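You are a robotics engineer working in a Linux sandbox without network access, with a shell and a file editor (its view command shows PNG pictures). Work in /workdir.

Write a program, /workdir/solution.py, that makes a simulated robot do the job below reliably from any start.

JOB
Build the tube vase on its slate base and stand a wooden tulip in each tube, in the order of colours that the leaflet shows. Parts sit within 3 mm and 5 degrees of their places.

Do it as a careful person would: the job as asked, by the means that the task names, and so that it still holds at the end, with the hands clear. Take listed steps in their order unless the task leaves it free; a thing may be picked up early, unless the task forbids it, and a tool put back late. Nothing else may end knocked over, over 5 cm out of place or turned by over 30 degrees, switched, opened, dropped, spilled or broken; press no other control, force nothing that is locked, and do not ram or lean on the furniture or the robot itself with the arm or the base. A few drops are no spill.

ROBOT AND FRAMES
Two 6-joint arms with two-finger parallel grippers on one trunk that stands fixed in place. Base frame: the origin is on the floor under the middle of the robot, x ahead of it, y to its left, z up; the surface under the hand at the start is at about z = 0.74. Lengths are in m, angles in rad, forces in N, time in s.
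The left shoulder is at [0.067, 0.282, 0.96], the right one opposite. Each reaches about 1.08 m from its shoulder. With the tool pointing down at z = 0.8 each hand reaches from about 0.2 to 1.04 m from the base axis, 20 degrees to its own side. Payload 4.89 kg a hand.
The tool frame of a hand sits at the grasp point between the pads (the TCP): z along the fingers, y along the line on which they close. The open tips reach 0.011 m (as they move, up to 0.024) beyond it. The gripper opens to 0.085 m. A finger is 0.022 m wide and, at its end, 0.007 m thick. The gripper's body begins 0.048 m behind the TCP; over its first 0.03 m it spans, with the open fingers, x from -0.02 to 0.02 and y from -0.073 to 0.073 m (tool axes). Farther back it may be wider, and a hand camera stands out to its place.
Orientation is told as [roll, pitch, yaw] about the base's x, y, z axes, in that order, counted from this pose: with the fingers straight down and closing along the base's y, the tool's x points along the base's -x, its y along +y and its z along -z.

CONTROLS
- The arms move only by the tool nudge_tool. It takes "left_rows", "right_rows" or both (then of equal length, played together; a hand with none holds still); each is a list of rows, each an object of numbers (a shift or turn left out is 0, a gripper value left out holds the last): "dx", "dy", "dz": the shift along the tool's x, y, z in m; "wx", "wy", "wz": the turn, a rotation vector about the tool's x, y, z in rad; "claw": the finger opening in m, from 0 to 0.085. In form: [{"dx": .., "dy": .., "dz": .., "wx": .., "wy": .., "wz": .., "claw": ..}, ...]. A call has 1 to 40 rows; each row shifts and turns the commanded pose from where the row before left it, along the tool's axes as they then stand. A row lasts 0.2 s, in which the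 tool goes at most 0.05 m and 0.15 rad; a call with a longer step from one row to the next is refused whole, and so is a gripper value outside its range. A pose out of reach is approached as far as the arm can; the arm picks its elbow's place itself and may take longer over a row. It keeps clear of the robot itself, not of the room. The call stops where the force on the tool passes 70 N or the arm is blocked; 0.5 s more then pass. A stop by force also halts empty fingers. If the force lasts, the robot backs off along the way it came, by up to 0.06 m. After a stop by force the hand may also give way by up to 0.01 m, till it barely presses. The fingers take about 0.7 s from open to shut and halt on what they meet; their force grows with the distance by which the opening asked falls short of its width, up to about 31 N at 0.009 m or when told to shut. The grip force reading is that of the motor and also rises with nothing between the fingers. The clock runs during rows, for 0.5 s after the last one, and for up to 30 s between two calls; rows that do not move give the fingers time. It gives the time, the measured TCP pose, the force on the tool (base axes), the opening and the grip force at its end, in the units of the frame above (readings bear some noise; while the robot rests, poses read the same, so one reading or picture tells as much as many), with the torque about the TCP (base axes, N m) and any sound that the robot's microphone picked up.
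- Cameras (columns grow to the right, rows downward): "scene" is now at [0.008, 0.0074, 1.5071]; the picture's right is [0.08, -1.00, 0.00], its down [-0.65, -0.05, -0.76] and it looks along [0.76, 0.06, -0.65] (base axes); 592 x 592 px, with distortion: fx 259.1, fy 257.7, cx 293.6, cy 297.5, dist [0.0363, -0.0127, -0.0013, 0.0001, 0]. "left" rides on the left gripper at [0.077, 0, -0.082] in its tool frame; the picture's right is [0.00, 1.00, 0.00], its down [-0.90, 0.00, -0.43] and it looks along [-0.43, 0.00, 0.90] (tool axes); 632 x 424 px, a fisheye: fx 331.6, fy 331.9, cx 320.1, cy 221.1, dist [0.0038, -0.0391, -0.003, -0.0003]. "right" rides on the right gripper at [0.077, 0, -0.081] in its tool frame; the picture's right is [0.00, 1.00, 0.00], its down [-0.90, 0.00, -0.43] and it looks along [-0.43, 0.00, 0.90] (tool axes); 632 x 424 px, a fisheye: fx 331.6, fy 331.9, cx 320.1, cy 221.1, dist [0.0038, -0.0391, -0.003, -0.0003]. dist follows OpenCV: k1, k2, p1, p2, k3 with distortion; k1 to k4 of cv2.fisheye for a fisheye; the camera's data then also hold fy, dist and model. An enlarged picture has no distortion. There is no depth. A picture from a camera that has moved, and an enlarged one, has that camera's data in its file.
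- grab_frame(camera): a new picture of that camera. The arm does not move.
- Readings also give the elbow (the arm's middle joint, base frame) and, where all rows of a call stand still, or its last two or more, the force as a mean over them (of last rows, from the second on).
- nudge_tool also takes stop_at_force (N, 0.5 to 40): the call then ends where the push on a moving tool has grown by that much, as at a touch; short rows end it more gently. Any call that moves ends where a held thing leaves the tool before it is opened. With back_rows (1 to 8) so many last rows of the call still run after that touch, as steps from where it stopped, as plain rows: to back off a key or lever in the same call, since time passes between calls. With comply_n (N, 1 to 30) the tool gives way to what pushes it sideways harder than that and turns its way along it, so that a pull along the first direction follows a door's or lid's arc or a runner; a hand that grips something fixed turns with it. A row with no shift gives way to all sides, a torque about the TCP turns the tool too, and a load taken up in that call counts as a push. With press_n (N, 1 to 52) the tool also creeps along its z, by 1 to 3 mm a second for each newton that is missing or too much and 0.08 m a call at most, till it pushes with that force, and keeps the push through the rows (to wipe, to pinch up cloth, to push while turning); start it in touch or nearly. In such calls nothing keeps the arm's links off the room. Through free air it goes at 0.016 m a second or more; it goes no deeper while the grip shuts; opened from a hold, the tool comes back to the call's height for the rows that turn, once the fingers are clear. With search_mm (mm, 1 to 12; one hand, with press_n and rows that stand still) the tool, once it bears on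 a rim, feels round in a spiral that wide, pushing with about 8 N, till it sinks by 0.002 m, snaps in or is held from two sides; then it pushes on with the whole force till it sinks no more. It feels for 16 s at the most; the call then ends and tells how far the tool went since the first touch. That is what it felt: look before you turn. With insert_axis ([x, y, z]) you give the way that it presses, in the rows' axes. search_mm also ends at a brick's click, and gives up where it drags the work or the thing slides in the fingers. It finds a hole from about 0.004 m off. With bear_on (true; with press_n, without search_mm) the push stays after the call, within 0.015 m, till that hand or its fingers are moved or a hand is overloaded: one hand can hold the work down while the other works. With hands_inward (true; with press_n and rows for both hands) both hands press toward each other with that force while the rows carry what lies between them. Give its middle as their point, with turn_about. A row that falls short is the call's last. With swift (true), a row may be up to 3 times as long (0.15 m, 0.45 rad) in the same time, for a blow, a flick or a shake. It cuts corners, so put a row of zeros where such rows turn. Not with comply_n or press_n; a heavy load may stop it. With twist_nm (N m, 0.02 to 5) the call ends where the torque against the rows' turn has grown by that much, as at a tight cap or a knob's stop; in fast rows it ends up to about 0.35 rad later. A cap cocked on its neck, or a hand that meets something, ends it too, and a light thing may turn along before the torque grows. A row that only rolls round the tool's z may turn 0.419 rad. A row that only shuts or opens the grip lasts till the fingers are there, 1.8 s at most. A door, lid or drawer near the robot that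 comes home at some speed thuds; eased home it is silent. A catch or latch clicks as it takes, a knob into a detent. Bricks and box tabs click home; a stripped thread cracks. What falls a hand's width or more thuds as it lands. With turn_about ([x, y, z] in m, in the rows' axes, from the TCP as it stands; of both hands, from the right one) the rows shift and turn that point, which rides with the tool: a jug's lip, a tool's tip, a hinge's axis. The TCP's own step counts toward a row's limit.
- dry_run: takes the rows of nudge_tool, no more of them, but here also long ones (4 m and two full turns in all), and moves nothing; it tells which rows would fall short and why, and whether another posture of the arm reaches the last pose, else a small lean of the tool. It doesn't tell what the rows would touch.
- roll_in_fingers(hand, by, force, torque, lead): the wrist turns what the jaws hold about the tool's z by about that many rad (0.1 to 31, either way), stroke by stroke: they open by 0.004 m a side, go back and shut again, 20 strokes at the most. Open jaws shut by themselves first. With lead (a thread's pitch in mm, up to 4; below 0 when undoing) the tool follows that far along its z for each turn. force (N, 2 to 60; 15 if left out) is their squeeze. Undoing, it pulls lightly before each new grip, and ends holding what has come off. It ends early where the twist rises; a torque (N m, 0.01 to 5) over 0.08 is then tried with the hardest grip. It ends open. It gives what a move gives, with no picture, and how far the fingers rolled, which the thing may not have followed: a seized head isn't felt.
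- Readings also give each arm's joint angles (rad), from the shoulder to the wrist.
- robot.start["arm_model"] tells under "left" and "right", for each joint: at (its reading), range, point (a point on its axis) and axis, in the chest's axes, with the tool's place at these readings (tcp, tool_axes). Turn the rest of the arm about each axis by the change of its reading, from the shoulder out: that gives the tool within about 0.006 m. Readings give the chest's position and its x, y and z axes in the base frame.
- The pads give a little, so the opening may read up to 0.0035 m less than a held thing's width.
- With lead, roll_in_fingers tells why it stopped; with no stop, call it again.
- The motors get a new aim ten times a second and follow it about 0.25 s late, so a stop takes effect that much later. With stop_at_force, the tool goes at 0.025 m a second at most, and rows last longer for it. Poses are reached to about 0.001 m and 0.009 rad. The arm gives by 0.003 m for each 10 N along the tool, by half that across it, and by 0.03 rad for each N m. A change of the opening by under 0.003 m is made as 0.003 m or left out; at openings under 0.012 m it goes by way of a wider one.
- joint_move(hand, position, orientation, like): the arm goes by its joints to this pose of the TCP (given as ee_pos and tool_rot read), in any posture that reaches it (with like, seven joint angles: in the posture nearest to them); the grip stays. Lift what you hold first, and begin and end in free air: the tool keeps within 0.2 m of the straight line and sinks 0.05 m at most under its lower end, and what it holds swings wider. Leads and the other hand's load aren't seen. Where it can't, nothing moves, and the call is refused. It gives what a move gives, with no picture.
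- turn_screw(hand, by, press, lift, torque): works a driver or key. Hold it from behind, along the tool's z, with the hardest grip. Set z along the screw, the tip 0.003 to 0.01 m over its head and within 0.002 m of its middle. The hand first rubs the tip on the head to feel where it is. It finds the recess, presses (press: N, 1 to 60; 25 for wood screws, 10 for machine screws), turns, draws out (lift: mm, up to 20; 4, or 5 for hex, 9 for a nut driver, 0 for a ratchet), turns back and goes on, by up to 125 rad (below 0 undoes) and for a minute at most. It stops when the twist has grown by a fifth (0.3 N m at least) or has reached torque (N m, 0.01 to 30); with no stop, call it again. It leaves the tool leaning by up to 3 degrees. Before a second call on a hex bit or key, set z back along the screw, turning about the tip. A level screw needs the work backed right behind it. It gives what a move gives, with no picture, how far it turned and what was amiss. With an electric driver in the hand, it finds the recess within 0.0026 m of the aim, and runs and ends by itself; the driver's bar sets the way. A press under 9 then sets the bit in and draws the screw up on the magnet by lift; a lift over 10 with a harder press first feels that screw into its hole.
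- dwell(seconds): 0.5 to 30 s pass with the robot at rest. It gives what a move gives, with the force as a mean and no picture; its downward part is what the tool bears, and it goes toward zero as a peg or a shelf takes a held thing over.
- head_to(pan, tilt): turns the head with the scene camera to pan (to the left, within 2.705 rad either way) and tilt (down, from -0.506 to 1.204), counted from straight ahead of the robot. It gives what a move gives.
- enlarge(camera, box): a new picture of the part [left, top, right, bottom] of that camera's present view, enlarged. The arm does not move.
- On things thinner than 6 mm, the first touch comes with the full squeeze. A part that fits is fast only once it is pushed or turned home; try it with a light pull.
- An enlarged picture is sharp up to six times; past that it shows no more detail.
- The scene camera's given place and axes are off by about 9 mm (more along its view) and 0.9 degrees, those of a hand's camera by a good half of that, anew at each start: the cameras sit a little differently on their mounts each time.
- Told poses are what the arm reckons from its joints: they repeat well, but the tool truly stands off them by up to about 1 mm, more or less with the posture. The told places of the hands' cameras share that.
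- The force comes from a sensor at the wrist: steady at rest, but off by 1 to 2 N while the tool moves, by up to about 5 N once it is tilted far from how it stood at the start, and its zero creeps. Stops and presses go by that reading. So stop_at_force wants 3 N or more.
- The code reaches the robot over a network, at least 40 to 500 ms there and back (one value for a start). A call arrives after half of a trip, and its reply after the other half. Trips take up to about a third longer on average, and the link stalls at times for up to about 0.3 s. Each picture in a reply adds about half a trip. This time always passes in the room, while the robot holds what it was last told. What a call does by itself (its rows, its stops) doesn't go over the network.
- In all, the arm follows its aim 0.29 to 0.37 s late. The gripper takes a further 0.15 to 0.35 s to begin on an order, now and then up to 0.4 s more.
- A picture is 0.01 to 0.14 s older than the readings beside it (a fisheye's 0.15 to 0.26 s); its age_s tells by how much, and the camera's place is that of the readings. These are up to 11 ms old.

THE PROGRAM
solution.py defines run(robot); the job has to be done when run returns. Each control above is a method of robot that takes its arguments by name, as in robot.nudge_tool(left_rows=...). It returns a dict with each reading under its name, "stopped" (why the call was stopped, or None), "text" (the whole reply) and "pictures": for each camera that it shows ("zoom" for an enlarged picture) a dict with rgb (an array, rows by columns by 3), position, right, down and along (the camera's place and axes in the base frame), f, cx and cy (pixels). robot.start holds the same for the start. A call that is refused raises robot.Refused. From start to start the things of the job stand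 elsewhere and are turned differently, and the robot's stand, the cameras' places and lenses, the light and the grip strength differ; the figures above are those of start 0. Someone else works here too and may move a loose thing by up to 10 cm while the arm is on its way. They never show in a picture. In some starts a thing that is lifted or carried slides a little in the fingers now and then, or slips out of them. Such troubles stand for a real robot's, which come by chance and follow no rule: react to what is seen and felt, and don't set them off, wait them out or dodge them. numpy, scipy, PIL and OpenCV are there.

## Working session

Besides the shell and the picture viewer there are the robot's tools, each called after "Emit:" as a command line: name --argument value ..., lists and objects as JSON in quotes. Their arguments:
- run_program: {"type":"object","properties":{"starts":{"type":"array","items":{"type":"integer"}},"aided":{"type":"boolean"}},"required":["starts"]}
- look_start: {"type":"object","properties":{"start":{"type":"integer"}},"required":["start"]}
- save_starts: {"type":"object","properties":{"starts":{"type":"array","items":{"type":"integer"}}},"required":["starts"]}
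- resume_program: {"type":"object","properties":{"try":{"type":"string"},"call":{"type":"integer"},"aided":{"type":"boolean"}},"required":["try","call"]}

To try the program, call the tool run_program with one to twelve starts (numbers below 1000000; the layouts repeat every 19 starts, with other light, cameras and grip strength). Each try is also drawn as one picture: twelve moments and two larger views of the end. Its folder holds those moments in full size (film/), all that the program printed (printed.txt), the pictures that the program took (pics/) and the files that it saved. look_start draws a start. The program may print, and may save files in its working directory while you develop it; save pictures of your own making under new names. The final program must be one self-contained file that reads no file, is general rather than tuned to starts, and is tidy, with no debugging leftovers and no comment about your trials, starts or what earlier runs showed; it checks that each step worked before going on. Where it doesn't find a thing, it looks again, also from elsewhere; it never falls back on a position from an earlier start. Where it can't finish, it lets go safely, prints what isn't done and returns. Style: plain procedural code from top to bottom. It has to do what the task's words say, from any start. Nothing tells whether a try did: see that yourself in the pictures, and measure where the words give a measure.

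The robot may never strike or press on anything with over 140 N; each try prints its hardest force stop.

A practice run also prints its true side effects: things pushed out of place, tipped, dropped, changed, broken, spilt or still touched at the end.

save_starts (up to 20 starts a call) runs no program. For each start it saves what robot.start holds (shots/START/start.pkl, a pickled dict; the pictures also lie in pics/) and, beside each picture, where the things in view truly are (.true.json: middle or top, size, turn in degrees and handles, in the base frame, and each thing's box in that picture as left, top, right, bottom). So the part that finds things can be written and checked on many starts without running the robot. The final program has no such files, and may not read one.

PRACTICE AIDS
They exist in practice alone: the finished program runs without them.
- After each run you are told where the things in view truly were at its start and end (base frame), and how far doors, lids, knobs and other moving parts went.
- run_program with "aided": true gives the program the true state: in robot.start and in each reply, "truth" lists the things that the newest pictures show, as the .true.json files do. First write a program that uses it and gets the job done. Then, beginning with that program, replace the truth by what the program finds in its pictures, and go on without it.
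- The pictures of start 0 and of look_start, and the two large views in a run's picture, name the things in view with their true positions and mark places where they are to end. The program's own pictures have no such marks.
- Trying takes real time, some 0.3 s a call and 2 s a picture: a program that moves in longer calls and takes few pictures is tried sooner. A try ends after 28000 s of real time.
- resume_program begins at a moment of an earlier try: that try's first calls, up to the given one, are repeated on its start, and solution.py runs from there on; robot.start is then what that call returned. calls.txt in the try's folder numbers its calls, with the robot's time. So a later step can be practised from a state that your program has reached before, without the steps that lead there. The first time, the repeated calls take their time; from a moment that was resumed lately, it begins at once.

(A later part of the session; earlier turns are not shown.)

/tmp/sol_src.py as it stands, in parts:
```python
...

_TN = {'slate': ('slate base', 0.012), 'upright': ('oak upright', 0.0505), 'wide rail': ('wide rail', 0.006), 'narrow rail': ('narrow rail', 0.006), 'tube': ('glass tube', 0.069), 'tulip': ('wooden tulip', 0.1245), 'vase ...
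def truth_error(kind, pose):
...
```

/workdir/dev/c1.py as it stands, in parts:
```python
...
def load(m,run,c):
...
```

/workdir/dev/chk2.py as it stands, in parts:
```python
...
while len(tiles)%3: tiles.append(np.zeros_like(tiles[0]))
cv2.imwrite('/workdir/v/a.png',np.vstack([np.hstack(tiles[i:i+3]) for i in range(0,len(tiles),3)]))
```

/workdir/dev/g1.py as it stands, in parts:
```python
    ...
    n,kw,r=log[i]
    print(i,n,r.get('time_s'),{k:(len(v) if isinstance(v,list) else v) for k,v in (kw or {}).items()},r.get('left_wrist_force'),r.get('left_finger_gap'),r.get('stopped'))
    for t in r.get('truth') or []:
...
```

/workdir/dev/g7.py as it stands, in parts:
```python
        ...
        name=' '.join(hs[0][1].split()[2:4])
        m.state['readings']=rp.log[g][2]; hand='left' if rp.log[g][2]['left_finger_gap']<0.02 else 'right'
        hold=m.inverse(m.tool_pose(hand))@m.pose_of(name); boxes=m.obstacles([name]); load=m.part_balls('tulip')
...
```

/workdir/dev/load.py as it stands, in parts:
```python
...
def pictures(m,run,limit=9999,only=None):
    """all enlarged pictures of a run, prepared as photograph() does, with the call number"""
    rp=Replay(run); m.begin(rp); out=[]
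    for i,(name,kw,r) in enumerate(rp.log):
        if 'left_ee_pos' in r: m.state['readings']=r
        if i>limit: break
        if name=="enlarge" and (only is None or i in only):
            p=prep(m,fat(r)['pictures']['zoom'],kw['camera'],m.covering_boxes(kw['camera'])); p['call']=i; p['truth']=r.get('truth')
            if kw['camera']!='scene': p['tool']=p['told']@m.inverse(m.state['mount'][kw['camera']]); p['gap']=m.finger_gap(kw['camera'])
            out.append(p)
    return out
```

View /workdir/runs/033_start107/film.png

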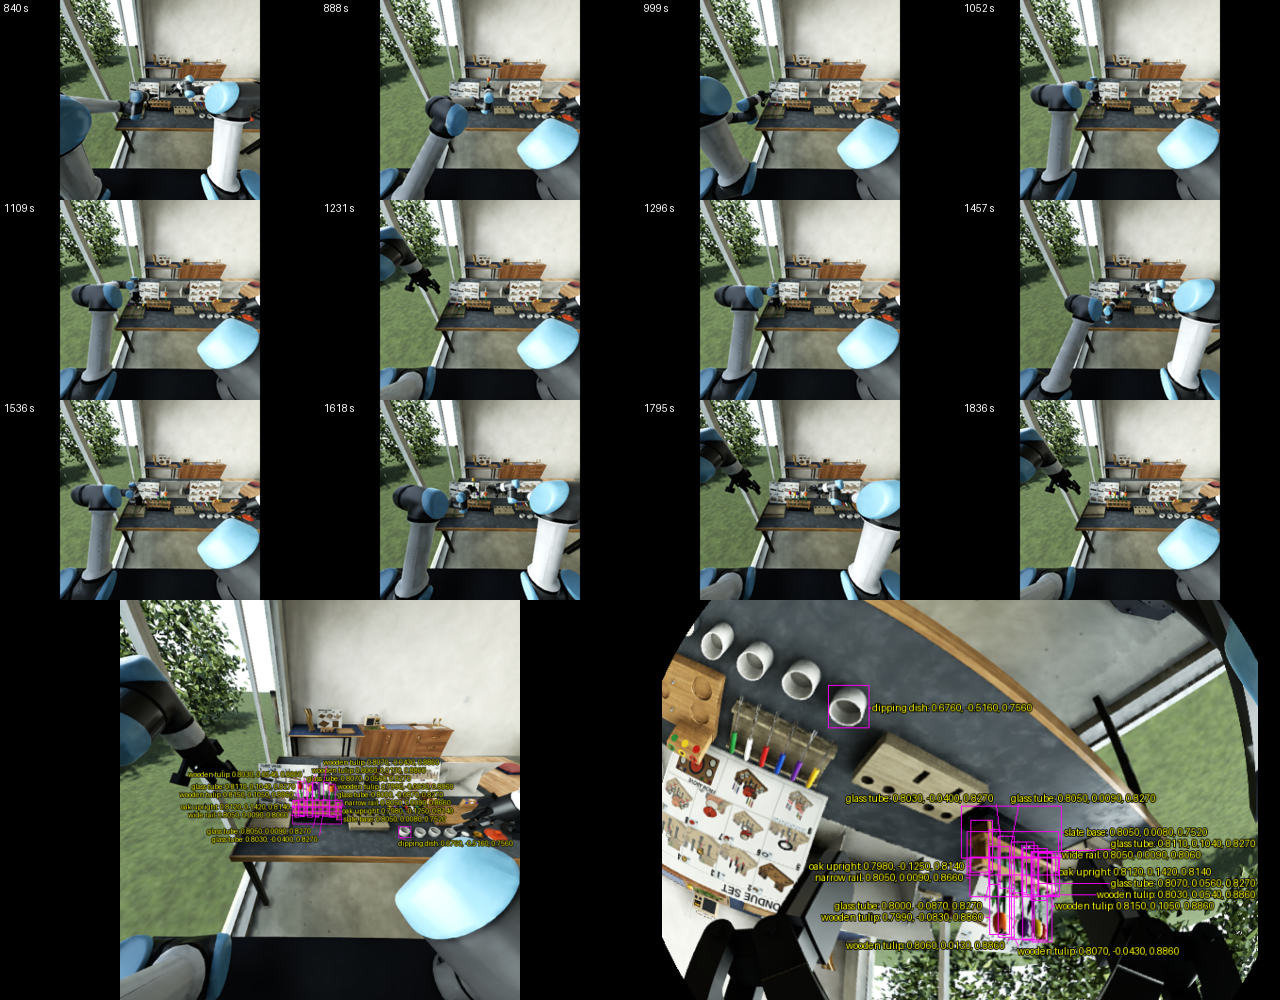

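```bash
cd /workdir; cat src/40_motion.py
```

```text
# ---------------------------------------------------------------------------------------------
# The arms: reach and clearance
# ---------------------------------------------------------------------------------------------

UPPER_ARM, FOREARM, WRIST_LINK, TOOL_LENGTH = 0.425, 0.392, 0.1, 0.242
UPPER_ARM_OFFSET, WRIST_OFFSET = 0.15, 0.1333       # inward from the plane of the forearm
MAX_SPAN = 0.807        # from the shoulder to the forearm's end, with the elbow still a little bent


def tool_pose(hand):
    pose = shift(*state["readings"][hand + "_ee_pos"])
    pose[:3, :3] = Rotation.from_euler("xyz", state["readings"][hand + "_tool_rot"]).as_matrix()
    return pose @ DOWN


def finger_gap(hand):
    return state["readings"][hand + "_finger_gap"]


def finger_reach(gap):
    """How far the tips stand out beyond the tool's point; they swing forward as they close."""
    return np.sqrt(0.0575 ** 2 - (gap / 2 - 0.0057) ** 2) - 0.033


def pinch_of(hand):
    """The middle of where the pads bear on a part, in the tool's frame."""
    return shift(z=finger_reach(finger_gap(hand)) - 0.01)


def gripper_balls(gap):
    """The gripper and its camera as balls (x, y, z, radius) in the tool's frame, with some room added."""
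    half, tips = gap / 2, finger_reach(gap)
    balls = [(0, 0, z, 0.048) for z in (-0.105, -0.14, -0.175, -0.21)] + [(0.083, 0, -0.093, 0.033), (0.055, 0, -0.11, 0.024)]
    for x, y in itertools.product((-1, 1), repeat=2):
        balls += [(x * 0.007, y * (half + 0.004), tips - z, 0.0048) for z in (0.004, 0.012, 0.02, 0.028, 0.035)]
        balls += [(x * 0.005, y * (half + 0.011), tips - 0.04, 0.014), (x * 0.005, y * (half + 0.021), tips - 0.054, 0.015),
                  (x * 0.008, y * (half / 2 + 0.008), -0.06, 0.016), (x * 0.005, y * (0.05 + half / 4), -0.066, 0.019),
                  (x * 0.005, y * (0.046 + half / 4), -0.088, 0.021)]
    return np.array(balls)


def part_balls(kind):
    """A part's bulk as balls in its own frame."""
    balls = []
    for *middle, a, b, c, rounding in SHAPES[kind]["boxes"]:
        half = np.array([a + rounding, b + rounding, c])
        radius = half.min()
        axes = [np.linspace(radius - h, h - radius, 1 + int(np.ceil((h - radius) / 0.011 - 1e-6))) for h in half]
        balls += [(*(np.array(middle) + at), radius + 0.001) for at in itertools.product(*axes)]
    return np.array(balls)


def arm_balls(hand, poses):
    """For each tool pose, the arm as balls, and the strain of that posture: 0 is easy, 1 is at a limit."""
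    shoulder, fingers = state["shoulder"][hand], poses[:, :3, 2]
    wrist = poses[:, :3, 3] - TOOL_LENGTH * fingers
    x, y, _ = (wrist - shoulder).T
    pan = np.arctan2(y, x) + SIDE[hand] * np.arcsin(np.minimum(1, WRIST_OFFSET / np.hypot(x, y)))
    across = np.c_[-np.sin(pan), np.cos(pan), np.zeros(len(pan))]
    link = unit(np.cross(fingers, across))
    bend = wrist - WRIST_LINK * link
    end = bend + SIDE[hand] * WRIST_OFFSET * across
    span = np.linalg.norm(end - shoulder, axis=1, keepdims=True)
    toward = (end - shoulder) / span
    part = np.minimum((span ** 2 + UPPER_ARM ** 2 - FOREARM ** 2) / (2 * span), UPPER_ARM)
    elbow = shoulder + part * toward + np.sqrt(UPPER_ARM ** 2 - part ** 2) * np.cross(toward, across)
    roll = np.arccos(np.clip(-(poses[:, :3, 0] * link).sum(axis=1), -1, 1))
    strain = np.max([(span[:, 0] - 0.76) / (MAX_SPAN - 0.76), (0.36 - span[:, 0]) / 0.08, (roll - 2.0) / 0.7,
                     (np.abs((fingers * across).sum(axis=1)) - 0.7) / 0.2, (-link[:, 2] - 0.6) / 0.25, np.zeros(len(pan))], axis=0)
    centres = [wrist, wrist - 0.015 * fingers, (wrist + bend) / 2, bend - 0.015 * link, (bend + end) / 2, end + SIDE[hand] * 0.008 * across]
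    centres += [end + k * (elbow - end) for k in (0.15, 0.3, 0.45, 0.6, 0.8, 1.0)]
    centres += [elbow + k * (shoulder - elbow) - SIDE[hand] * UPPER_ARM_OFFSET * across for k in (0.0, 0.2, 0.4)]
    return np.concatenate([np.stack(centres, axis=1), np.full((len(pan), len(centres), 1), 0.062)], axis=2), strain


def obstacles(ignore=(), arm=None, later=()):
    """The room, the things on the table and perhaps an arm (as it is, and with its tool at `later` poses), as boxes."""
    table = state["table"] + state["keep over"]
    boxes = [(shift(1.1, -0.5, table - 0.2), np.array([0.65, 1.5, 0.2]), 0),
             (shift(0.5, state["left bound"] + 0.2, 1.0), np.array([1.5, 0.2, 1.0]), 0), *state["backdrop"]]
    for name, thing in state["things"].items():
        if name not in ignore and thing["pose"] is not None:
            sway = 0.005 if thing["kind"] == "tulip" and name in state["places"] else 0.0
            boxes += [(pose, half, rounding + sway * rounding / 0.016) for pose, half, rounding in placed_boxes(thing["kind"], thing["pose"])]
    for tool in [tool_pose(arm), *later] if arm else ():
        boxes += [(tool @ shift(0.015, 0, -0.1), np.array([0.115, 0.1, 0.15]), 0)]
        boxes += [(shift(*ball[:3]), np.array([0, 0, 0.08]), 0.085) for ball in arm_balls(arm, tool[None])[0][0]]
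    return [np.array(column) for column in zip(*boxes)]


def gaps_to(centres, radii, boxes):
    """The gaps between balls and boxes, with the boxes along the first axis."""
    poses, halves, roundings = boxes
    outside = np.maximum(np.abs((centres.reshape(-1, 3) - poses[:, None, :3, 3]) @ poses[:, :3, :3]) - halves[:, None], 0)
    level = np.maximum(np.hypot(outside[..., 0], outside[..., 1]) - roundings[:, None], 0)
    return np.hypot(level, outside[..., 2]).reshape(len(poses), *centres.shape[:-1]) - radii


def crowding(hand, poses, balls, boxes, room=0.015):
    """A cost for passing through these tool poses: infinite if one is out of reach or touches something."""
    poses = np.asarray(poses)
    arm, strain = arm_balls(hand, poses)
    if strain.max() > 1:
        return np.inf
    carried = balls[:, :3] @ poses[:, :3, :3].transpose(0, 2, 1) + poses[:, None, :3, 3]
    cost = strain.max() ** 2
    for centres, radii, space in ((carried, balls[:, 3], room), (arm[..., :3], arm[0, :, 3], 0.03)):
        middles = centres.mean(axis=1)
        spread = (np.linalg.norm(centres - middles[:, None], axis=2) + radii).max()
        near = gaps_to(middles, spread, boxes).min(axis=1) < space
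        gaps = gaps_to(centres, radii, [column[near] for column in boxes]).min(axis=2)
        if (gaps < 0).any():
            return np.inf
        tight = np.maximum(0, 1 - gaps / space) ** 2
        cost += (tight.max(axis=1) + tight.mean(axis=1)).sum() / 2
    return cost


# ---------------------------------------------------------------------------------------------
# The arms: moves
# ---------------------------------------------------------------------------------------------

def lean_and_spin(pose):
    fingers = pose[:3, 2]
    lean = unit(np.array([fingers[1], -fingers[0], 0.0])) * np.arccos(np.clip(-fingers[2], -1, 1))
    return lean, yaw_of(turn(*-lean) @ pose @ DOWN)


def between(start, goal, shares):
    """Poses along the straight way; the spin never goes round by the back, where the wrist has its stop."""
    shares = np.asarray(shares, float)[:, None]
    (lean_0, spin_0), (lean_1, spin_1) = lean_and_spin(start), lean_and_spin(goal)
    leans = Rotation.from_rotvec(lean_0 + shares * (lean_1 - lean_0))
    spins = Rotation.from_rotvec((spin_0 + shares * (spin_1 - spin_0)) * np.array([0, 0, 1]))
    poses = np.tile(np.eye(4), (len(shares), 1, 1))
    poses[:, :3, :3] = (leans * spins).as_matrix() @ DOWN[:3, :3]
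    poses[:, :3, 3] = start[:3, 3] + shares * (goal[:3, 3] - start[:3, 3])
    return poses


def angle_between(start, goal):
    (lean_0, spin_0), (lean_1, spin_1) = lean_and_spin(start), lean_and_spin(goal)
    lean, spin = np.linalg.norm(lean_1 - lean_0), abs(spin_1 - spin_0)
    return np.sqrt(lean ** 2 + spin ** 2 + 1.5 * lean * spin)


def way_through(stops, spacing=0.015):
    """Closely spaced poses on the way through these stops."""
    counts = [2 + int(max(apart(a, b), 0.15 * angle_between(a, b)) / spacing) for a, b in zip(stops, stops[1:])]
    return np.concatenate([between(a, b, np.linspace(0, 1, n)) for a, b, n in zip(stops, stops[1:], counts)])


def play(hand, poses, rest=1, gap=None, **options):
    """Sends the tool through these poses, a row for each. Gives True if no stop ended the move."""
    rows = []
    for before, after in zip([state["aim"][hand], *poses], poses):
        rows.append(dict(zip(("dx", "dy", "dz", "wx", "wy", "wz"), map(float, twist_of(inverse(before) @ after)))))
    rows += [{"dx": 0.0} for _ in range(rest)]
    if gap is not None:
        rows[0]["claw"] = float(gap)
    for first in range(0, len(rows), 40):
        state["readings"] = state["robot"].nudge_tool(**{hand + "_rows": rows[first:first + 40]}, **options)
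        if state["readings"]["stopped"]:
            state["aim"][hand] = tool_pose(hand)
            return False
    if len(poses):
        state["aim"][hand] = poses[-1]
    return True


def miss_of(hand, goal):
    miss = twist_of(inverse(goal) @ tool_pose(hand))
    return np.linalg.norm(miss[:3]), np.linalg.norm(miss[3:])


def move(hand, stops, gap=None, pace=1.0):
    """Moves through free air by straight lines, easing in and out of each stop."""
    poses = []
    for start, goal in zip([state["aim"][hand], *stops], stops):
        count = 1 + int(1.6 * max(apart(start, goal) / 0.048, angle_between(start, goal) / 0.14) / pace)
        times = np.arange(1, count + 1) / count
        poses += list(between(start, goal, times - 0.6 * np.sin(2 * np.pi * times) / (2 * np.pi)))
    if not play(hand, poses, gap=gap):
        raise Trouble(f"the {hand} hand was stopped: {state['readings']['stopped']}")
    distance, angle = miss_of(hand, stops[-1])
    if distance > 0.003 or angle > 0.02:
        state["aim"][hand] = tool_pose(hand)
        log('astray', distance, angle)
    if distance > 0.015 or angle > 0.08:
        raise Trouble(f"the {hand} hand fell short of where it was sent")


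def settle(hand, goal):
    """Moves a short way, and works off what the readings show to be left."""
    for attempt in range(4):
        move(hand, [goal], pace=0.6)
        distance, angle = miss_of(hand, goal)
        if distance < 0.0004 and angle < 0.003:
            return
        if attempt < 3:
            state["aim"][hand] = tool_pose(hand)


def feel(hand, poses, force):
    """Creeps through these poses, and stops where it is pushed back by this force."""
    play(hand, poses, rest=0, stop_at_force=force)


def set_fingers(hand, gap):
    play(hand, [], rest=3, gap=gap)


def carried_balls(hand, gap=None):
    """The gripper's balls together with those of what it holds, which may have slid down in the fingers."""
    balls = gripper_balls(max(finger_gap(hand), gap or 0.0))
    if state["held"][hand]:
        name, hold = state["held"][hand]
        load = part_balls(state["things"][name]["kind"])
        balls = np.vstack([balls, *(np.c_[apply(hold @ shift(z=slide), load[:, :3]), load[:, 3]] for slide in (0.0, -0.02))])
    return balls


def route(hand, goal, gap=None):
    """The stops of the best free way to the goal: straight, or up, over and down. None if there is none."""
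    start, balls, boxes = state["aim"][hand], carried_balls(hand, gap), obstacles(arm=OTHER[hand])
    ways = [[goal]]
    top = max(start[2, 3], goal[2, 3])
    for rise, pull_start, pull_goal in itertools.product((0.0, 0.04, 0.09, 0.15, 0.21), (0.0, 0.06, 0.14), (0.0, 0.06, 0.14)):
        vias = []
        for pose, pull in ((start, pull_start), (goal, pull_goal)):
            inward = pull * unit(state["shoulder"][hand][:2] - pose[:2, 3])
            vias.append(shift(*inward, top + rise - pose[2, 3]) @ pose)
        ways.append([via for via, end in zip(vias, (start, goal)) if apart(via, end) > 0.001] + [goal])
    best, least = None, np.inf
    lengths = [sum(apart(a, b) + 0.03 for a, b in zip([start, *way], way)) for way in ways]
    for index in np.argsort(lengths):
        if 2 * lengths[index] >= least:
            break
        poses = way_through([start, *ways[index]], 0.02)
        away = np.linalg.norm(poses[:, :3, 3] - start[:3, 3], axis=1) > 0.012
        away[-1] = True
        cost = 2 * lengths[index] + crowding(hand, poses[away], balls, boxes, room=0.03)
        if cost < least:
            best, least = ways[index], cost
    return best


def travel(hand, goal, gap=None):
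    stops = route(hand, goal, gap)
    if stops is None:
        raise Trouble(f"the {hand} hand has no free way to {np.round(goal[:3, 3], 3)}")
    move(hand, stops, gap, 0.8 if state["held"][hand] else 1.0)


def lookout(hand):
    """The pose in which a hand overlooks the table and hides none of it from the scene camera."""
    place, heading, lean = {"left": ((0.38, -0.13, 0.5), -0.3, 0.3), "right": ((0.36, -0.08, 0.36), 0.7, 0.55)}[hand]
    return shift(*np.add((*state["shoulder"][hand][:2], state["table"]), place)) @ leaning(heading, lean, heading)


def park(hand):
    """Takes the hand back to its lookout, after the other hand if that is in the way."""
    if apart(lookout(hand), state["aim"][hand]) > 0.01:
        for mover in (hand,) if route(hand, lookout(hand), 0.085) else (OTHER[hand], hand):
            travel(mover, lookout(mover), None if state["held"][mover] else 0.085)


def looking(hand, target, distance, axes, aside=0.0):
    """The tool's pose, with these axes, in which the hand's camera sees a place from this far, ahead or aside."""
    seen = state["mount"][hand][:3, 3] + distance * unit(np.array([-0.2, aside, 1.0]))
    return shift(*target - axes[:3, :3] @ seen) @ axes


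def view(hand, target, distance, heading=0.0, lean=0.0, spin=0.0):
    """Brings the hand's camera to look at a place, leaning further outward where the reach asks for it."""
    outward = unit(np.asarray(target[:2]) - state["shoulder"][hand][:2])
    for extra, farther in itertools.product((0.0, 0.15, 0.3, 0.45, 0.6, 0.8), (0.0, 0.05)):
        x, y = lean * np.array([np.cos(heading), np.sin(heading)]) + extra * outward
        pose = looking(hand, target, distance + farther, leaning(np.arctan2(y, x), np.hypot(x, y), spin))
        if crowding(hand, [pose], gripper_balls(0.085), obstacles(arm=OTHER[hand])) < 0.9:
            stops = route(hand, pose, 0.085)
            if stops is not None:
                move(hand, stops, 0.085)
                return True
    return False
```

```bash
cd /workdir; sed -n 1,3p runs/033_start107/calls.txt; ls runs/033_start107/pics | sed -n 1,80p | tr '\n' ' '; grep -n "#7[0-9] " runs/033_start107/log.txt | cut -c1-200; cat mont.py; sed -n 520,545p runs/033_start107/calls.txt | cut -c1-150
```

```text
1 2.8 s nudge_tool
2 6.8 s nudge_tool
3 8.2 s head_to
506_zoom.json 506_zoom.png 510_zoom.json 510_zoom.png 515_zoom.json 515_zoom.png 523_zoom.json 523_zoom.png 524_zoom.json 524_zoom.png 525_zoom.json 525_zoom.png 527_zoom.json 527_zoom.png 528_zoom.json 528_zoom.png 529_zoom.json 529_zoom.png 533_zoom.json 533_zoom.png 534_zoom.json 534_zoom.png 536_zoom.json 536_zoom.png 537_zoom.json 537_zoom.png 538_zoom.json 538_zoom.png 544_zoom.json 544_zoom.png 545_zoom.json 545_zoom.png 548_zoom.json 548_zoom.png 549_zoom.json 549_zoom.png 550_zoom.json 550_zoom.png 551_zoom.json 551_zoom.png 552_zoom.json 552_zoom.png 553_zoom.json 553_zoom.png 556_zoom.json 556_zoom.png 557_zoom.json 557_zoom.png 558_zoom.json 558_zoom.png 561_zoom.json 561_zoom.png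 566_zoom.json 566_zoom.png 574_zoom.json 574_zoom.png 575_zoom.json 575_zoom.png 576_zoom.json 576_zoom.png 578_zoom.json 578_zoom.png 579_zoom.json 579_zoom.png 580_zoom.json 580_zoom.png 581_zoom.json 581_zoom.png 582_zoom.json 582_zoom.png 583_zoom.json 583_zoom.png 680_zoom.json 680_zoom.png 681_zoom.json 681_zoom.png 682_zoom.json 682_zoom.png 683_zoom.json 683_zoom.png 47:#72 hold tulip 3 [-9.752 0.0782 25.77 0.4252 241.2 -0.0841] [-0.1441 -0.0609] E(-1.7 1.5 0.0 tilt 75) E(-12.9 5.2 26.4 tilt 75)
48:#72    there tulip -0.05932 [0.05 0.04 -0.02 0.25] [52 77 66 99]
49:#75 far hold [-76.75 -2.312 64.28 5.806 -1028 3.332] [-1 0.08 0.04 0.05 0.03 -0.01 -0.02 0.01] E(-65.0 20.4 70.2 tilt 75)
50:#75    there tulip -0.04032 [0.14 0.02 0.01 0.37] [54 74 60 92]
51:#75 TROUBLE the tulip 3 does not lie in the fingers as it should
52:#78 rests [-2.9 -2.6 -2.3 -2.1 -1.2 1.4 1.5 1.5 1.6 1.6 1.6 1.7]
53:#78 plan 1.212 (tulip 3 left) ([-0.2554 0.2262 0] -0.03833)
54:#78 put down tulip 3 False [0.7494 0.2643 0.7681] [1 -0.0092 -0.0005] ([0.002 0.2216 0] -0.009015) 0.045
55:   #79 t=1010 stopped in row 24 (left hand): the force on the tool passed its limit at 84 N (the readings are from after the stop); the commanded pose is now the measured one
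56:#79 TROUBLE the left hand was stopped: stopped in row 24 (left hand): the force on the tool passed its limit at 84 N (the readings are from after the stop); the commanded pose is now the measured o
import cv2, numpy as np, json
ims=[]
for s in range(19):
    im=cv2.imread(f'shots/{s}/pics/000_scene.png')
    t=json.load(open(f'shots/{s}/pics/000_scene.true.json'))['things']
    b=np.array([x['box'] for x in t if 'box' in x])
    cx=(b[:,0].min()+b[:,2].max())//2; cy=(b[:,1].min()+b[:,3].max())//2-15
    c=cv2.getRectSubPix(im,(320,190),(float(cx),float(cy)))
    c=cv2.resize(c,None,fx=2.4,fy=2.4,interpolation=cv2.INTER_CUBIC)
    cv2.putText(c,str(s),(5,25),0,1,(0,255,255),2)
    ims.append(c)
ims.append(ims[0]*0)
for k in range(0,20,6):
    g=ims[k:k+6]
    while len(g)<6: g.append(ims[0]*0)
    cv2.imwrite(f'v/m{k//6}.png',np.vstack([np.hstack(g[i:i+2]) for i in (0,2,4)]))
520 977.0 s nudge_tool
521 979.1 s nudge_tool
522 981.1 s nudge_tool
523 981.5 s enlarge
524 982.1 s enlarge
525 982.8 s enlarge
526 990.0 s nudge_tool
527 990.5 s enlarge
528 991.1 s enlarge
529 991.7 s enlarge
530 992.9 s enlarge
531 993.6 s enlarge
532 994.3 s enlarge
533 999.4 s dwell
534 1001.0 s nudge_tool
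535 1003.0 s nudge_tool
536 1010.4 s nudge_tool
537 1012.8 s dwell
538 1014.4 s nudge_tool
539 1016.4 s nudge_tool
540 1020.2 s nudge_tool
541 1022.6 s dwell
542 1024.2 s nudge_tool
543 1026.2 s nudge_tool
544 1029.4 s nudge_tool
545 1031.8 s dwell
```

```bash
cd /workdir; cat src/30_vision.py
```

```text
# ---------------------------------------------------------------------------------------------
# Pictures
# ---------------------------------------------------------------------------------------------

def told_pose(picture):
    pose = shift(*picture["position"])
    u, _, v = np.linalg.svd(np.array([picture["right"], picture["down"], picture["along"]]).T)
    pose[:3, :3] = u @ v
    return pose


def camera_pose(picture):
    """Where the camera truly was: its told pose, corrected for how it sits on its mount."""
    return picture["told"] @ state["correction"][picture["camera"]]


def to_pixels(picture, points):
    local = apply(inverse(camera_pose(picture)), points)
    return local[..., :2] / np.maximum(local[..., 2:], 1e-3) * picture["f"] + (picture["cx"], picture["cy"])


def in_view(picture, pixels, border=3):
    return ((pixels > border) & (pixels < np.array(picture["rgb"].shape[1::-1]) - 1 - border)).all(axis=-1)


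def sample(image, pixels):
    """The image's values at any array of pixel places; zero outside it."""
    flat = pixels.reshape(-1, 2).astype(np.float32)
    grid = np.pad(flat, ((0, -len(flat) % 1024), (0, 0))).reshape(-1, 1024, 2)
    values = cv2.remap(image, grid, None, cv2.INTER_LINEAR).reshape(-1, *image.shape[2:])
    return values[:len(flat)].reshape(pixels.shape[:-1] + image.shape[2:])


def photograph(camera, points):
    """An enlarged picture that takes in these points."""
    lens = state["lens"][camera]
    pose = told_pose(lens) if camera == "scene" else tool_pose(camera) @ state["mount"][camera]
    local = apply(inverse(pose @ state["correction"][camera]), points)
    radius = np.hypot(local[:, 0], local[:, 1]) + 1e-9
    off_axis = np.arctan2(radius, local[:, 2])
    spread = np.tan(np.minimum(off_axis, 1.2)) if camera == "scene" else off_axis
    pixels = local[:, :2] * (spread / radius)[:, None] * lens["f"] + (lens["cx"], lens["cy"])
    size = np.array(lens["rgb"].shape[1::-1])
    low = np.clip(pixels.min(axis=0), 0, size - 40)
    high = np.clip(pixels.max(axis=0), low + 40, size)
    picture = state["robot"].enlarge(camera=camera, box=[int(v) for v in (*low, *high)])["pictures"]["zoom"]
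    picture.update(camera=camera, told=told_pose(picture), cover=covering_boxes(camera))
    picture["image"] = cv2.GaussianBlur(picture["rgb"].astype(np.float32), (0, 0), 0.7)
    return picture


def around(middle, radius):
    """Six points at this distance round a place."""
    return np.asarray(middle) + radius * np.vstack([np.eye(3), -np.eye(3)])


def corners_of(kind, pose, margin=0.0):
    boxes = SHAPES[kind]["boxes"]
    halves = boxes[:, 3:6] + boxes[:, 6:] * (1, 1, 0) + margin
    signs = np.array(list(itertools.product((-1, 1), repeat=3)))
    return apply(pose, (boxes[:, None, :3] + halves[:, None] * signs).reshape(-1, 3))


def placed_boxes(kind, pose):
    """A thing's bulk as a list of (pose, half sizes, rounding)."""
    return [(pose @ shift(*box[:3]), box[3:6], box[6]) for box in SHAPES[kind]["boxes"]]


def covering_boxes(camera, hands=HANDS):
    """The grippers and arms as they now stand, for what they hide from this camera."""
    boxes = []
    for hand in hands:
        tool, gap = tool_pose(hand), finger_gap(hand)
        tips = finger_reach(gap)
        for side in (-1, 1):
            boxes.append((tool @ shift(0, side * (gap / 2 + 0.004), tips - 0.019), np.array([0.012, 0.0055, 0.021]), 0))
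            boxes.append((tool @ shift(0, side * (gap / 2 + 0.016), tips - 0.05), np.array([0.015, 0.018, 0.016]), 0))
        boxes.append((tool @ shift(z=-0.075), np.array([0.02, 0.045 + gap / 3, 0.026]), 0))
        if hand != camera:
            boxes.append((tool @ shift(z=-0.16), np.array([0.0, 0.0, 0.075]), 0.05))
            boxes.append((tool @ shift(0.07, 0, -0.097), np.array([0.035, 0.018, 0.022]), 0))
            boxes += [(shift(*ball[:3]), np.full(3, 0.048), 0) for ball in arm_balls(hand, tool[None])[0][0]]
    return boxes


def hidden(eye, points, boxes):
    """Which of the points lie behind one of the boxes, seen from the eye."""
    result = np.zeros(len(points), bool)
    for pose, half, rounding in boxes:
        back = inverse(pose)
        half = half + np.array([0.7, 0.7, 0.0]) * rounding - 0.0004
        start = apply(back, eye)
        rays = apply(back, points) - start + 1e-9
        first, second = (-half - start) / rays, (half - start) / rays
        enter, leave = np.minimum(first, second).max(axis=1), np.maximum(first, second).min(axis=1)
        result |= (enter < leave) & (enter < 1) & (leave > 0)
    return result


def edges_facing(kind, eye):
    """The edge points of a shape that can be seen from an eye in its own frame."""
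    shape = SHAPES[kind]
    edges = shape["edges"]
    for (*ends, spacing), side in itertools.product(shape.get("profile", ()), (-1, 1)):
        (radius, z), (widening, rise) = ends[0], np.subtract(ends[1], ends[0])
        grazing = (radius + (eye[2] - z) * widening / rise) / np.hypot(eye[0], eye[1])
        if abs(grazing) < 1:
            bearing = np.arctan2(eye[1], eye[0]) + side * np.arccos(grazing)
            flank = [(radius * np.cos(bearing), radius * np.sin(bearing), z) for radius, z in ends]
            edges = np.vstack([edges, line(*flank, spacing, 0.0006)])
    if "profile" in shape or shape.get("clear"):
        return edges
    return edges[~hidden(eye, edges[:, :3], placed_boxes(kind, np.eye(4)))]


def visible_edges(picture, kind, pose, cover=()):
    """Points and directions, in the base frame, of a thing's edges that this picture should show."""
    eye = camera_pose(picture)[:3, 3]
    edges = edges_facing(kind, apply(inverse(pose), eye))
    points, directions = apply(pose, edges[:, :3]), edges[:, 3:] @ pose[:3, :3].T
    keep = in_view(picture, to_pixels(picture, points)) & ~hidden(eye, points, picture["cover"] + list(cover))
    return points[keep], directions[keep]


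# ---------------------------------------------------------------------------------------------
# Matching a shape to pictures
# ---------------------------------------------------------------------------------------------

def edge_field(image, blur, weight=1.0):
    """The direction of the edges as (cos, sin) of twice their angle; faint edges count almost as strong ones."""
    lifted = np.sqrt(image + 6.0)
    dx = cv2.Sobel(lifted, cv2.CV_32F, 1, 0) / 8
    dy = cv2.Sobel(lifted, cv2.CV_32F, 0, 1) / 8
    xx, yy, xy = (dx * dx).sum(axis=2), (dy * dy).sum(axis=2), (dx * dy).sum(axis=2)
    strength = xx + yy
    field = np.dstack([yy - xx, -2 * xy]) * (weight / (strength + max(0.004, 6 * np.median(strength))))[..., None]
    return cv2.GaussianBlur(field, (0, 0), blur) - cv2.GaussianBlur(field, (0, 0), 2.5 * blur + 2)


def agreement(picture, points, directions, moves, tolerance):
    """For each move of these edge points, and for each point, how well it then lies on an edge of the picture."""
    distance = np.median(apply(inverse(camera_pose(picture)), points)[:, 2])
    blur = round(max(0.8, tolerance * picture["f"] / distance) * 2) / 2
    if ("field", blur) not in picture:
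        picture["field", blur] = edge_field(picture["image"], blur, picture.get("weight", 1.0))
    to_camera = (inverse(camera_pose(picture)) @ moves).astype(np.float32)
    axes = to_camera[:, :3, :3].transpose(0, 2, 1)
    local, along = points.astype(np.float32) @ axes + to_camera[:, None, :3, 3], directions.astype(np.float32) @ axes
    flat = local[..., :2] / np.maximum(local[..., 2:], 1e-3)
    x, y = np.moveaxis(along[..., :2] - flat * along[..., 2:], -1, 0)
    field = sample(picture["field", blur], flat * picture["f"] + (picture["cx"], picture["cy"]))
    return (field[..., 0] * (x * x - y * y) + field[..., 1] * 2 * x * y) / (x * x + y * y + 1e-9)


def greenness(image):
    red, green, blue = np.moveaxis(image + 8, -1, 0)
    return np.clip(np.log(green / np.maximum(red, blue)) / 0.25, 0, 1)


def stem_tints(picture, guess, poses, cover, spacing):
    """For each of many poses of a tulip near a guess, how green the picture is along what it shows of the stem."""
    heights = np.arange(0.003, HEAD[0][1], spacing)[:, None]
    stem = guess[:3, 3] + heights * guess[:3, 2]
    shown = in_view(picture, to_pixels(picture, stem)) & ~hidden(camera_pose(picture)[:3, 3], stem, picture["cover"] + list(cover))
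    if "green" not in picture:
        picture["green"] = greenness(picture["image"])
    if not shown.any():
        return np.zeros((len(poses), 0))
    return sample(picture["green"], to_pixels(picture, poses[:, None, :3, 3] + heights[shown] * poses[:, None, :3, 2]))


def likeness(picture, kind, guess, poses, tolerance, cover=()):
    """For each of many poses near a guess, how well the shape's edges lie on the picture's, and a tulip's stem on green."""
    points, directions = visible_edges(picture, kind, guess, cover)
    if len(points) < 20:
        return np.zeros(len(poses))
    some, scores = slice(None, None, 1 + len(points) // 220), []
    for batch in np.array_split(poses, 1 + len(poses) // 2000):
        scores.append(agreement(picture, points[some], directions[some], batch @ inverse(guess), tolerance).mean(axis=1))
        if kind == "tulip":
            tints = stem_tints(picture, guess, batch, cover, 0.008)
            scores[-1] += 0.2 * (tints - 0.5).sum(axis=1) / max(8, tints.shape[1])
    return np.concatenate(scores)


def poses_round(kind, pose, pivot, ranges, tolerance):
    """A grid of poses round `pose`; `ranges` gives its reach along and about the pivot's axes."""
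    lever = np.linalg.norm(corners_of(kind, inverse(pivot) @ pose), axis=1).max()
    steps = 1.6 * tolerance * np.array([1, 1, 1, 1 / lever, 1 / lever, 1 / lever])
    axes = [np.arange(-int(r / s), int(r / s) + 1) * s for r, s in zip(ranges, steps)]
    twists = np.stack(np.meshgrid(*axes, indexing="ij"), axis=-1).reshape(-1, 6)
    moves = np.tile(np.eye(4), (len(twists), 1, 1))
    moves[:, :3, 3], moves[:, :3, :3] = twists[:, :3], Rotation.from_rotvec(twists[:, 3:]).as_matrix()
    return pivot @ moves @ inverse(pivot) @ pose


def search(pictures, kind, pose, pivot, ranges, tolerance, cover=()):
    """The pose of such a grid that suits the pictures best."""
    poses = poses_round(kind, pose, pivot, ranges, tolerance)
    return poses[np.argmax(sum(likeness(picture, kind, pose, poses, tolerance, cover) for picture in pictures))]


def edge_offsets(picture, kind, pose, reach, cover):
    """For each visible edge point: the point, the way across the edge, and how far the pictured edge lies that way."""
    points, directions = visible_edges(picture, kind, pose, cover)
    if len(points) < 10:
        return np.zeros((0, 3)), np.zeros((0, 3)), np.zeros(0), np.zeros(0)
    camera = camera_pose(picture)
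    local, along = apply(inverse(camera), points), directions @ camera[:3, :3]
    flat = local[:, :2] / local[:, 2:]
    tangent = unit(along[:, :2] - flat * along[:, 2:])
    normal = tangent[:, ::-1] * (-1, 1)
    pixel_size = local[:, 2] / picture["f"]
    span = max(1.5, reach / np.median(pixel_size))
    across = np.arange(-np.ceil(span) - 1.5, np.ceil(span) + 1.6, 0.5)
    places = (flat * picture["f"] + (picture["cx"], picture["cy"]))[:, None] + across[:, None] * normal[:, None]
    profile = np.sqrt(sum(sample(picture["image"], places + o * tangent[:, None]) for o in (-2, -1, 0, 1, 2)) / 5 + 6)
    slope = np.linalg.norm(profile[:, 2:] - profile[:, :-2], axis=2)
    before, here, after, across = slope[:, :-2], slope[:, 1:-1], slope[:, 2:], across[2:-2]
    merit = here * (here >= before) * (here > after) * np.exp(-0.5 * (across / span) ** 2)
    best = np.arange(len(points)), merit.argmax(axis=1)
    found = across[best[1]] + 0.25 * (before - after)[best] / np.minimum((before - 2 * here + after)[best], -1e-6)
    trust = (merit[best] > 0) * here[best] ** 2 / (here[best] ** 2 + 0.1 ** 2)
    ways = unit(np.c_[normal, -(normal * flat).sum(axis=1)])
    offsets = np.where(trust > 0, found, 0) * pixel_size * np.hypot(ways[:, 0], ways[:, 1])
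    return points, ways @ camera[:3, :3].T, offsets, trust


def refine(pictures, kind, pose, pivot, slack, cover=(), reaches=(0.003, 0.002, 0.0013, 0.001, 0.001)):
    """Fits the pose to the edges; `slack` is how far it may stray along and about the pivot's axes.

    Gives the pose, the share of the edges that it explains, and the fit's information matrix.
    """
    back, total = inverse(pivot), np.zeros(6)
    stiffness = np.diag(1 / np.maximum(slack, 1e-6) ** 2)
    share, information = 0.0, np.zeros((6, 6))
    for reach in reaches:
        parts = [edge_offsets(picture, kind, pose, reach, cover) for picture in pictures]
        points, ways, offsets, trust = (np.concatenate(part) for part in zip(*parts))
        if len(points) < 20:
            return pose, 0.0, information
        ways = ways @ pivot[:3, :3]
        jacobian = np.hstack([ways, np.cross(apply(back, points), ways)])
        change = np.zeros(6)
        for scale in (reach / 2, reach / 3, reach / 3):
            weights = trust / (1 + ((offsets - jacobian @ change) / scale) ** 2) / 0.001 ** 2
            information = jacobian.T @ (jacobian * weights[:, None])
            change = np.linalg.solve(information + stiffness, jacobian.T @ (weights * offsets) - stiffness @ total)
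        total += change
        pose = pivot @ step_of(change) @ back @ pose
        share = np.mean(trust * (np.abs(offsets - jacobian @ change) < 0.0006))
    return pose, share, information


def top_view(picture, middle, height, radius, cell):
    """The level plane at this height, as seen from above, with x along the rows and y along the columns."""
    offsets = np.arange(-int(radius / cell), int(radius / cell) + 1) * cell
    x, y = np.meshgrid(middle[0] + offsets, middle[1] + offsets, indexing="ij")
    points = np.dstack([x, y, np.full_like(x, height)])
    pixels = to_pixels(picture, points)
    fineness = cell * picture["f"] / np.linalg.norm(camera_pose(picture)[:3, 3] - (*middle[:2], height))
    image = cv2.GaussianBlur(picture["image"], (0, 0), max(0.3, 0.35 * fineness))
    return sample(image, pixels), in_view(picture, pixels), points


def scan(picture, kind, middle, radius, yaws, skip=()):
    """The likeliest pose of a flat part within `radius` of a place, at one of these yaws, but not on the `skip` boxes."""
    shape, cell = SHAPES[kind], 0.002
    edges = shape["edges"][np.abs(shape["edges"][:, 2] - shape["height"]) < 1e-6]
    image, inside, points = top_view(picture, middle, state["table"] + shape["height"], radius + 0.17, cell)
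    field = edge_field(np.where(inside[..., None], image, picture["image"].mean(axis=(0, 1))), 0.9)
    eye = camera_pose(picture)[:3, 3]
    free = ~hidden(eye, 2 * points.reshape(-1, 3) - eye, skip).reshape(inside.shape)
    field *= cv2.erode((inside & free).astype(np.float32), np.ones((5, 5)))[..., None]
    size = (cv2.getOptimalDFTSize(len(field)),) * 2
    spectra = [np.fft.rfft2(field[..., k], size) for k in range(2)]
    near = np.linalg.norm(points[..., :2] - middle[:2], axis=2) < radius
    best = (-1.0, None)
    for yaw in yaws:
        spin = turn(z=yaw)
        cells = tuple(np.round(apply(spin, edges[:, :3])[:, :2] / cell).astype(int).T)
        along = edges[:, 3:] @ spin[:3, :3].T
        total = 0
        for spectrum, values in zip(spectra, (along[:, 1] ** 2 - along[:, 0] ** 2, 2 * along[:, 0] * along[:, 1])):
            pattern = np.zeros(size, np.float32)
            np.add.at(pattern, cells, values / len(edges))
            total = total + spectrum * np.conj(np.fft.rfft2(pattern))
        scores = np.fft.irfft2(total, size)[:len(field), :len(field)] * near
        at = np.unravel_index(scores.argmax(), scores.shape)
        if scores[at] > best[0]:
            best = (scores[at], shift(*points[at][:2], state["table"]) @ spin)
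    return best[1]
```

```bash
cd /workdir; cat dev/load.py | head -60; cat > dev/y1.py <<'E'
import pickle, cv2, numpy as np, sys
rec=pickle.load(open('/workdir/runs/033_start107/rec.pkl','rb'))
ims=[]
for n in (70,71,72,73,74,75):
    name,kw,r=rec[n]
    im=cv2.imdecode(r['pictures']['zoom']['rgb'],1)[...,::-1].copy()
    im=cv2.resize(im,(520,int(520*im.shape[0]/im.shape[1])))
    c=np.zeros((520,520,3),np.uint8); c[:min(520,len(im))]=im[:520]
    cv2.putText(c,f"{n} {kw['camera']}",(5,25),0,0.8,(0,255,255),2); ims.append(c)
cv2.imwrite('/workdir/v/a.png',np.vstack([np.hstack(ims[:3]),np.hstack(ims[3:])]))
for n in (68,69,76,77,78,79,80,83):
    name,kw,r=rec[n]; print(n,name,r.get('left_ee_pos'),r.get('left_tool_rot'),r.get('left_finger_gap'),r.get('left_wrist_force'),[(t['centre'],t['tilt'],t.get('turn')) for t in r.get('truth') or [] if t['name']=='wooden tulip' and t['centre'][2]>0.78])
E
python dev/y1.py
```

```text
import glob,os,sys,pickle,json,cv2,numpy as np
def source(): return ''.join(open(f).read() for f in sorted(glob.glob('/workdir/src/*.py'))+['/workdir/dev/log.py'])
def module():
    import types
    open('/tmp/sol_src.py','w').write(source())
    m=types.ModuleType('sol'); exec(compile(source(),'/tmp/sol_src.py','exec'),m.__dict__); m.ECHO=True; return m
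def prep(m,pic,cam,cover=None):
    pic.update(camera=cam,told=m.told_pose(pic),cover=cover or [])
    pic['image']=cv2.GaussianBlur(pic['rgb'].astype(np.float32),(0,0),0.7); return pic
def draw(m,pic,items,scale=1,cover=()):
    im=cv2.resize(pic['rgb'][:,:,::-1].copy(),None,fx=scale,fy=scale,interpolation=cv2.INTER_CUBIC)
    for kind,pose in items:
        P,_=m.visible_edges(pic,kind,pose,cover)
        for u,v in (m.to_pixels(pic,P)+0.5)*scale-0.5: cv2.circle(im,(int(u*16),int(v*16)),10,(255,0,255),-1,cv2.LINE_AA,4)
    return im
def fat(r):
    r=dict(r); r['pictures']={k:{a:(cv2.imdecode(b,1) if a=='rgb' else b) for a,b in v.items()} for k,v in r.get('pictures',{}).items()}; return r
class End(BaseException): pass
class Replay:
    class Refused(Exception): pass
    def __init__(s,run,stop=None):
        s.log=pickle.load(open(f'/workdir/runs/{run}/rec.pkl','rb')); s.start=fat(s.log[0][2]); s.i=0; s.stop=stop
    def __getattr__(s,name):
        def call(**kw):
            s.i+=1
            if s.i>=len(s.log) or s.log[s.i][0]!=name or (s.stop and s.i>=s.stop): raise End(f'call {s.i}: {name}')
            return fat(s.log[s.i][2])
        return call
def pictures(m,run,limit=9999,only=None):
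    """all enlarged pictures of a run, prepared as photograph() does, with the call number"""
    rp=Replay(run); m.begin(rp); out=[]
    for i,(name,kw,r) in enumerate(rp.log):
        if 'left_ee_pos' in r: m.state['readings']=r
        if i>limit: break
        if name=="enlarge" and (only is None or i in only):
            p=prep(m,fat(r)['pictures']['zoom'],kw['camera'],m.covering_boxes(kw['camera'])); p['call']=i; p['truth']=r.get('truth')
            if kw['camera']!='scene': p['tool']=p['told']@m.inverse(m.state['mount'][kw['camera']]); p['gap']=m.finger_gap(kw['camera'])
            out.append(p)
    return out
68 enlarge None None None None [([0.75, 0.264, 0.815], 90, None), ([0.799, -0.083, 0.886], 4, None)]
69 nudge_tool [0.6654, 0.2847, 1.0776] [-0.049, -1.313, -0.264] 0.008 [-1.5, 1.5, -1.3] [([0.679, 0.279, 1.065], 75, None), ([0.799, -0.083, 0.886], 4, None)]
76 dwell [0.6654, 0.2846, 1.0776] [-0.049, -1.313, -0.264] 0.008 [-1.1, 1.4, -0.9] [([0.679, 0.279, 1.065], 75, None), ([0.799, -0.083, 0.886], 4, None)]
77 nudge_tool [0.6654, 0.2846, 1.0776] [-0.049, -1.313, -0.264] 0.008 [-1.1, 1.3, -1.1] [([0.679, 0.279, 1.065], 75, None), ([0.799, -0.083, 0.886], 4, None)]
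78 nudge_tool [0.6648, 0.2847, 1.1228] [-0.049, -1.313, -0.264] 0.008 [-1.5, 1.3, -1.2] [([0.679, 0.279, 1.11], 75, None), ([0.799, -0.083, 0.886], 4, None)]
79 nudge_tool [0.7556, 0.2656, 0.8807] [-0.04, 0.082, -0.042] 0.008 [0.3, 0.2, 1.9] [([0.751, 0.264, 0.866], 155, None), ([0.799, -0.083, 0.886], 4, None)]
80 dwell [0.7555, 0.2654, 0.8807] [-0.042, 0.084, -0.042] 0.008 [0.4, 0.1, 0.4] [([0.751, 0.264, 0.866], 155, None), ([0.799, -0.083, 0.886], 4, None)]
83 nudge_tool [0.7643, 0.2646, 0.8827] [-0.012, 0.166, -0.023] 0.008 [1.0, 0.5, 6.0] [([0.76, 0.264, 0.869], 159, None), ([0.799, -0.083, 0.886], 4, None)]
```

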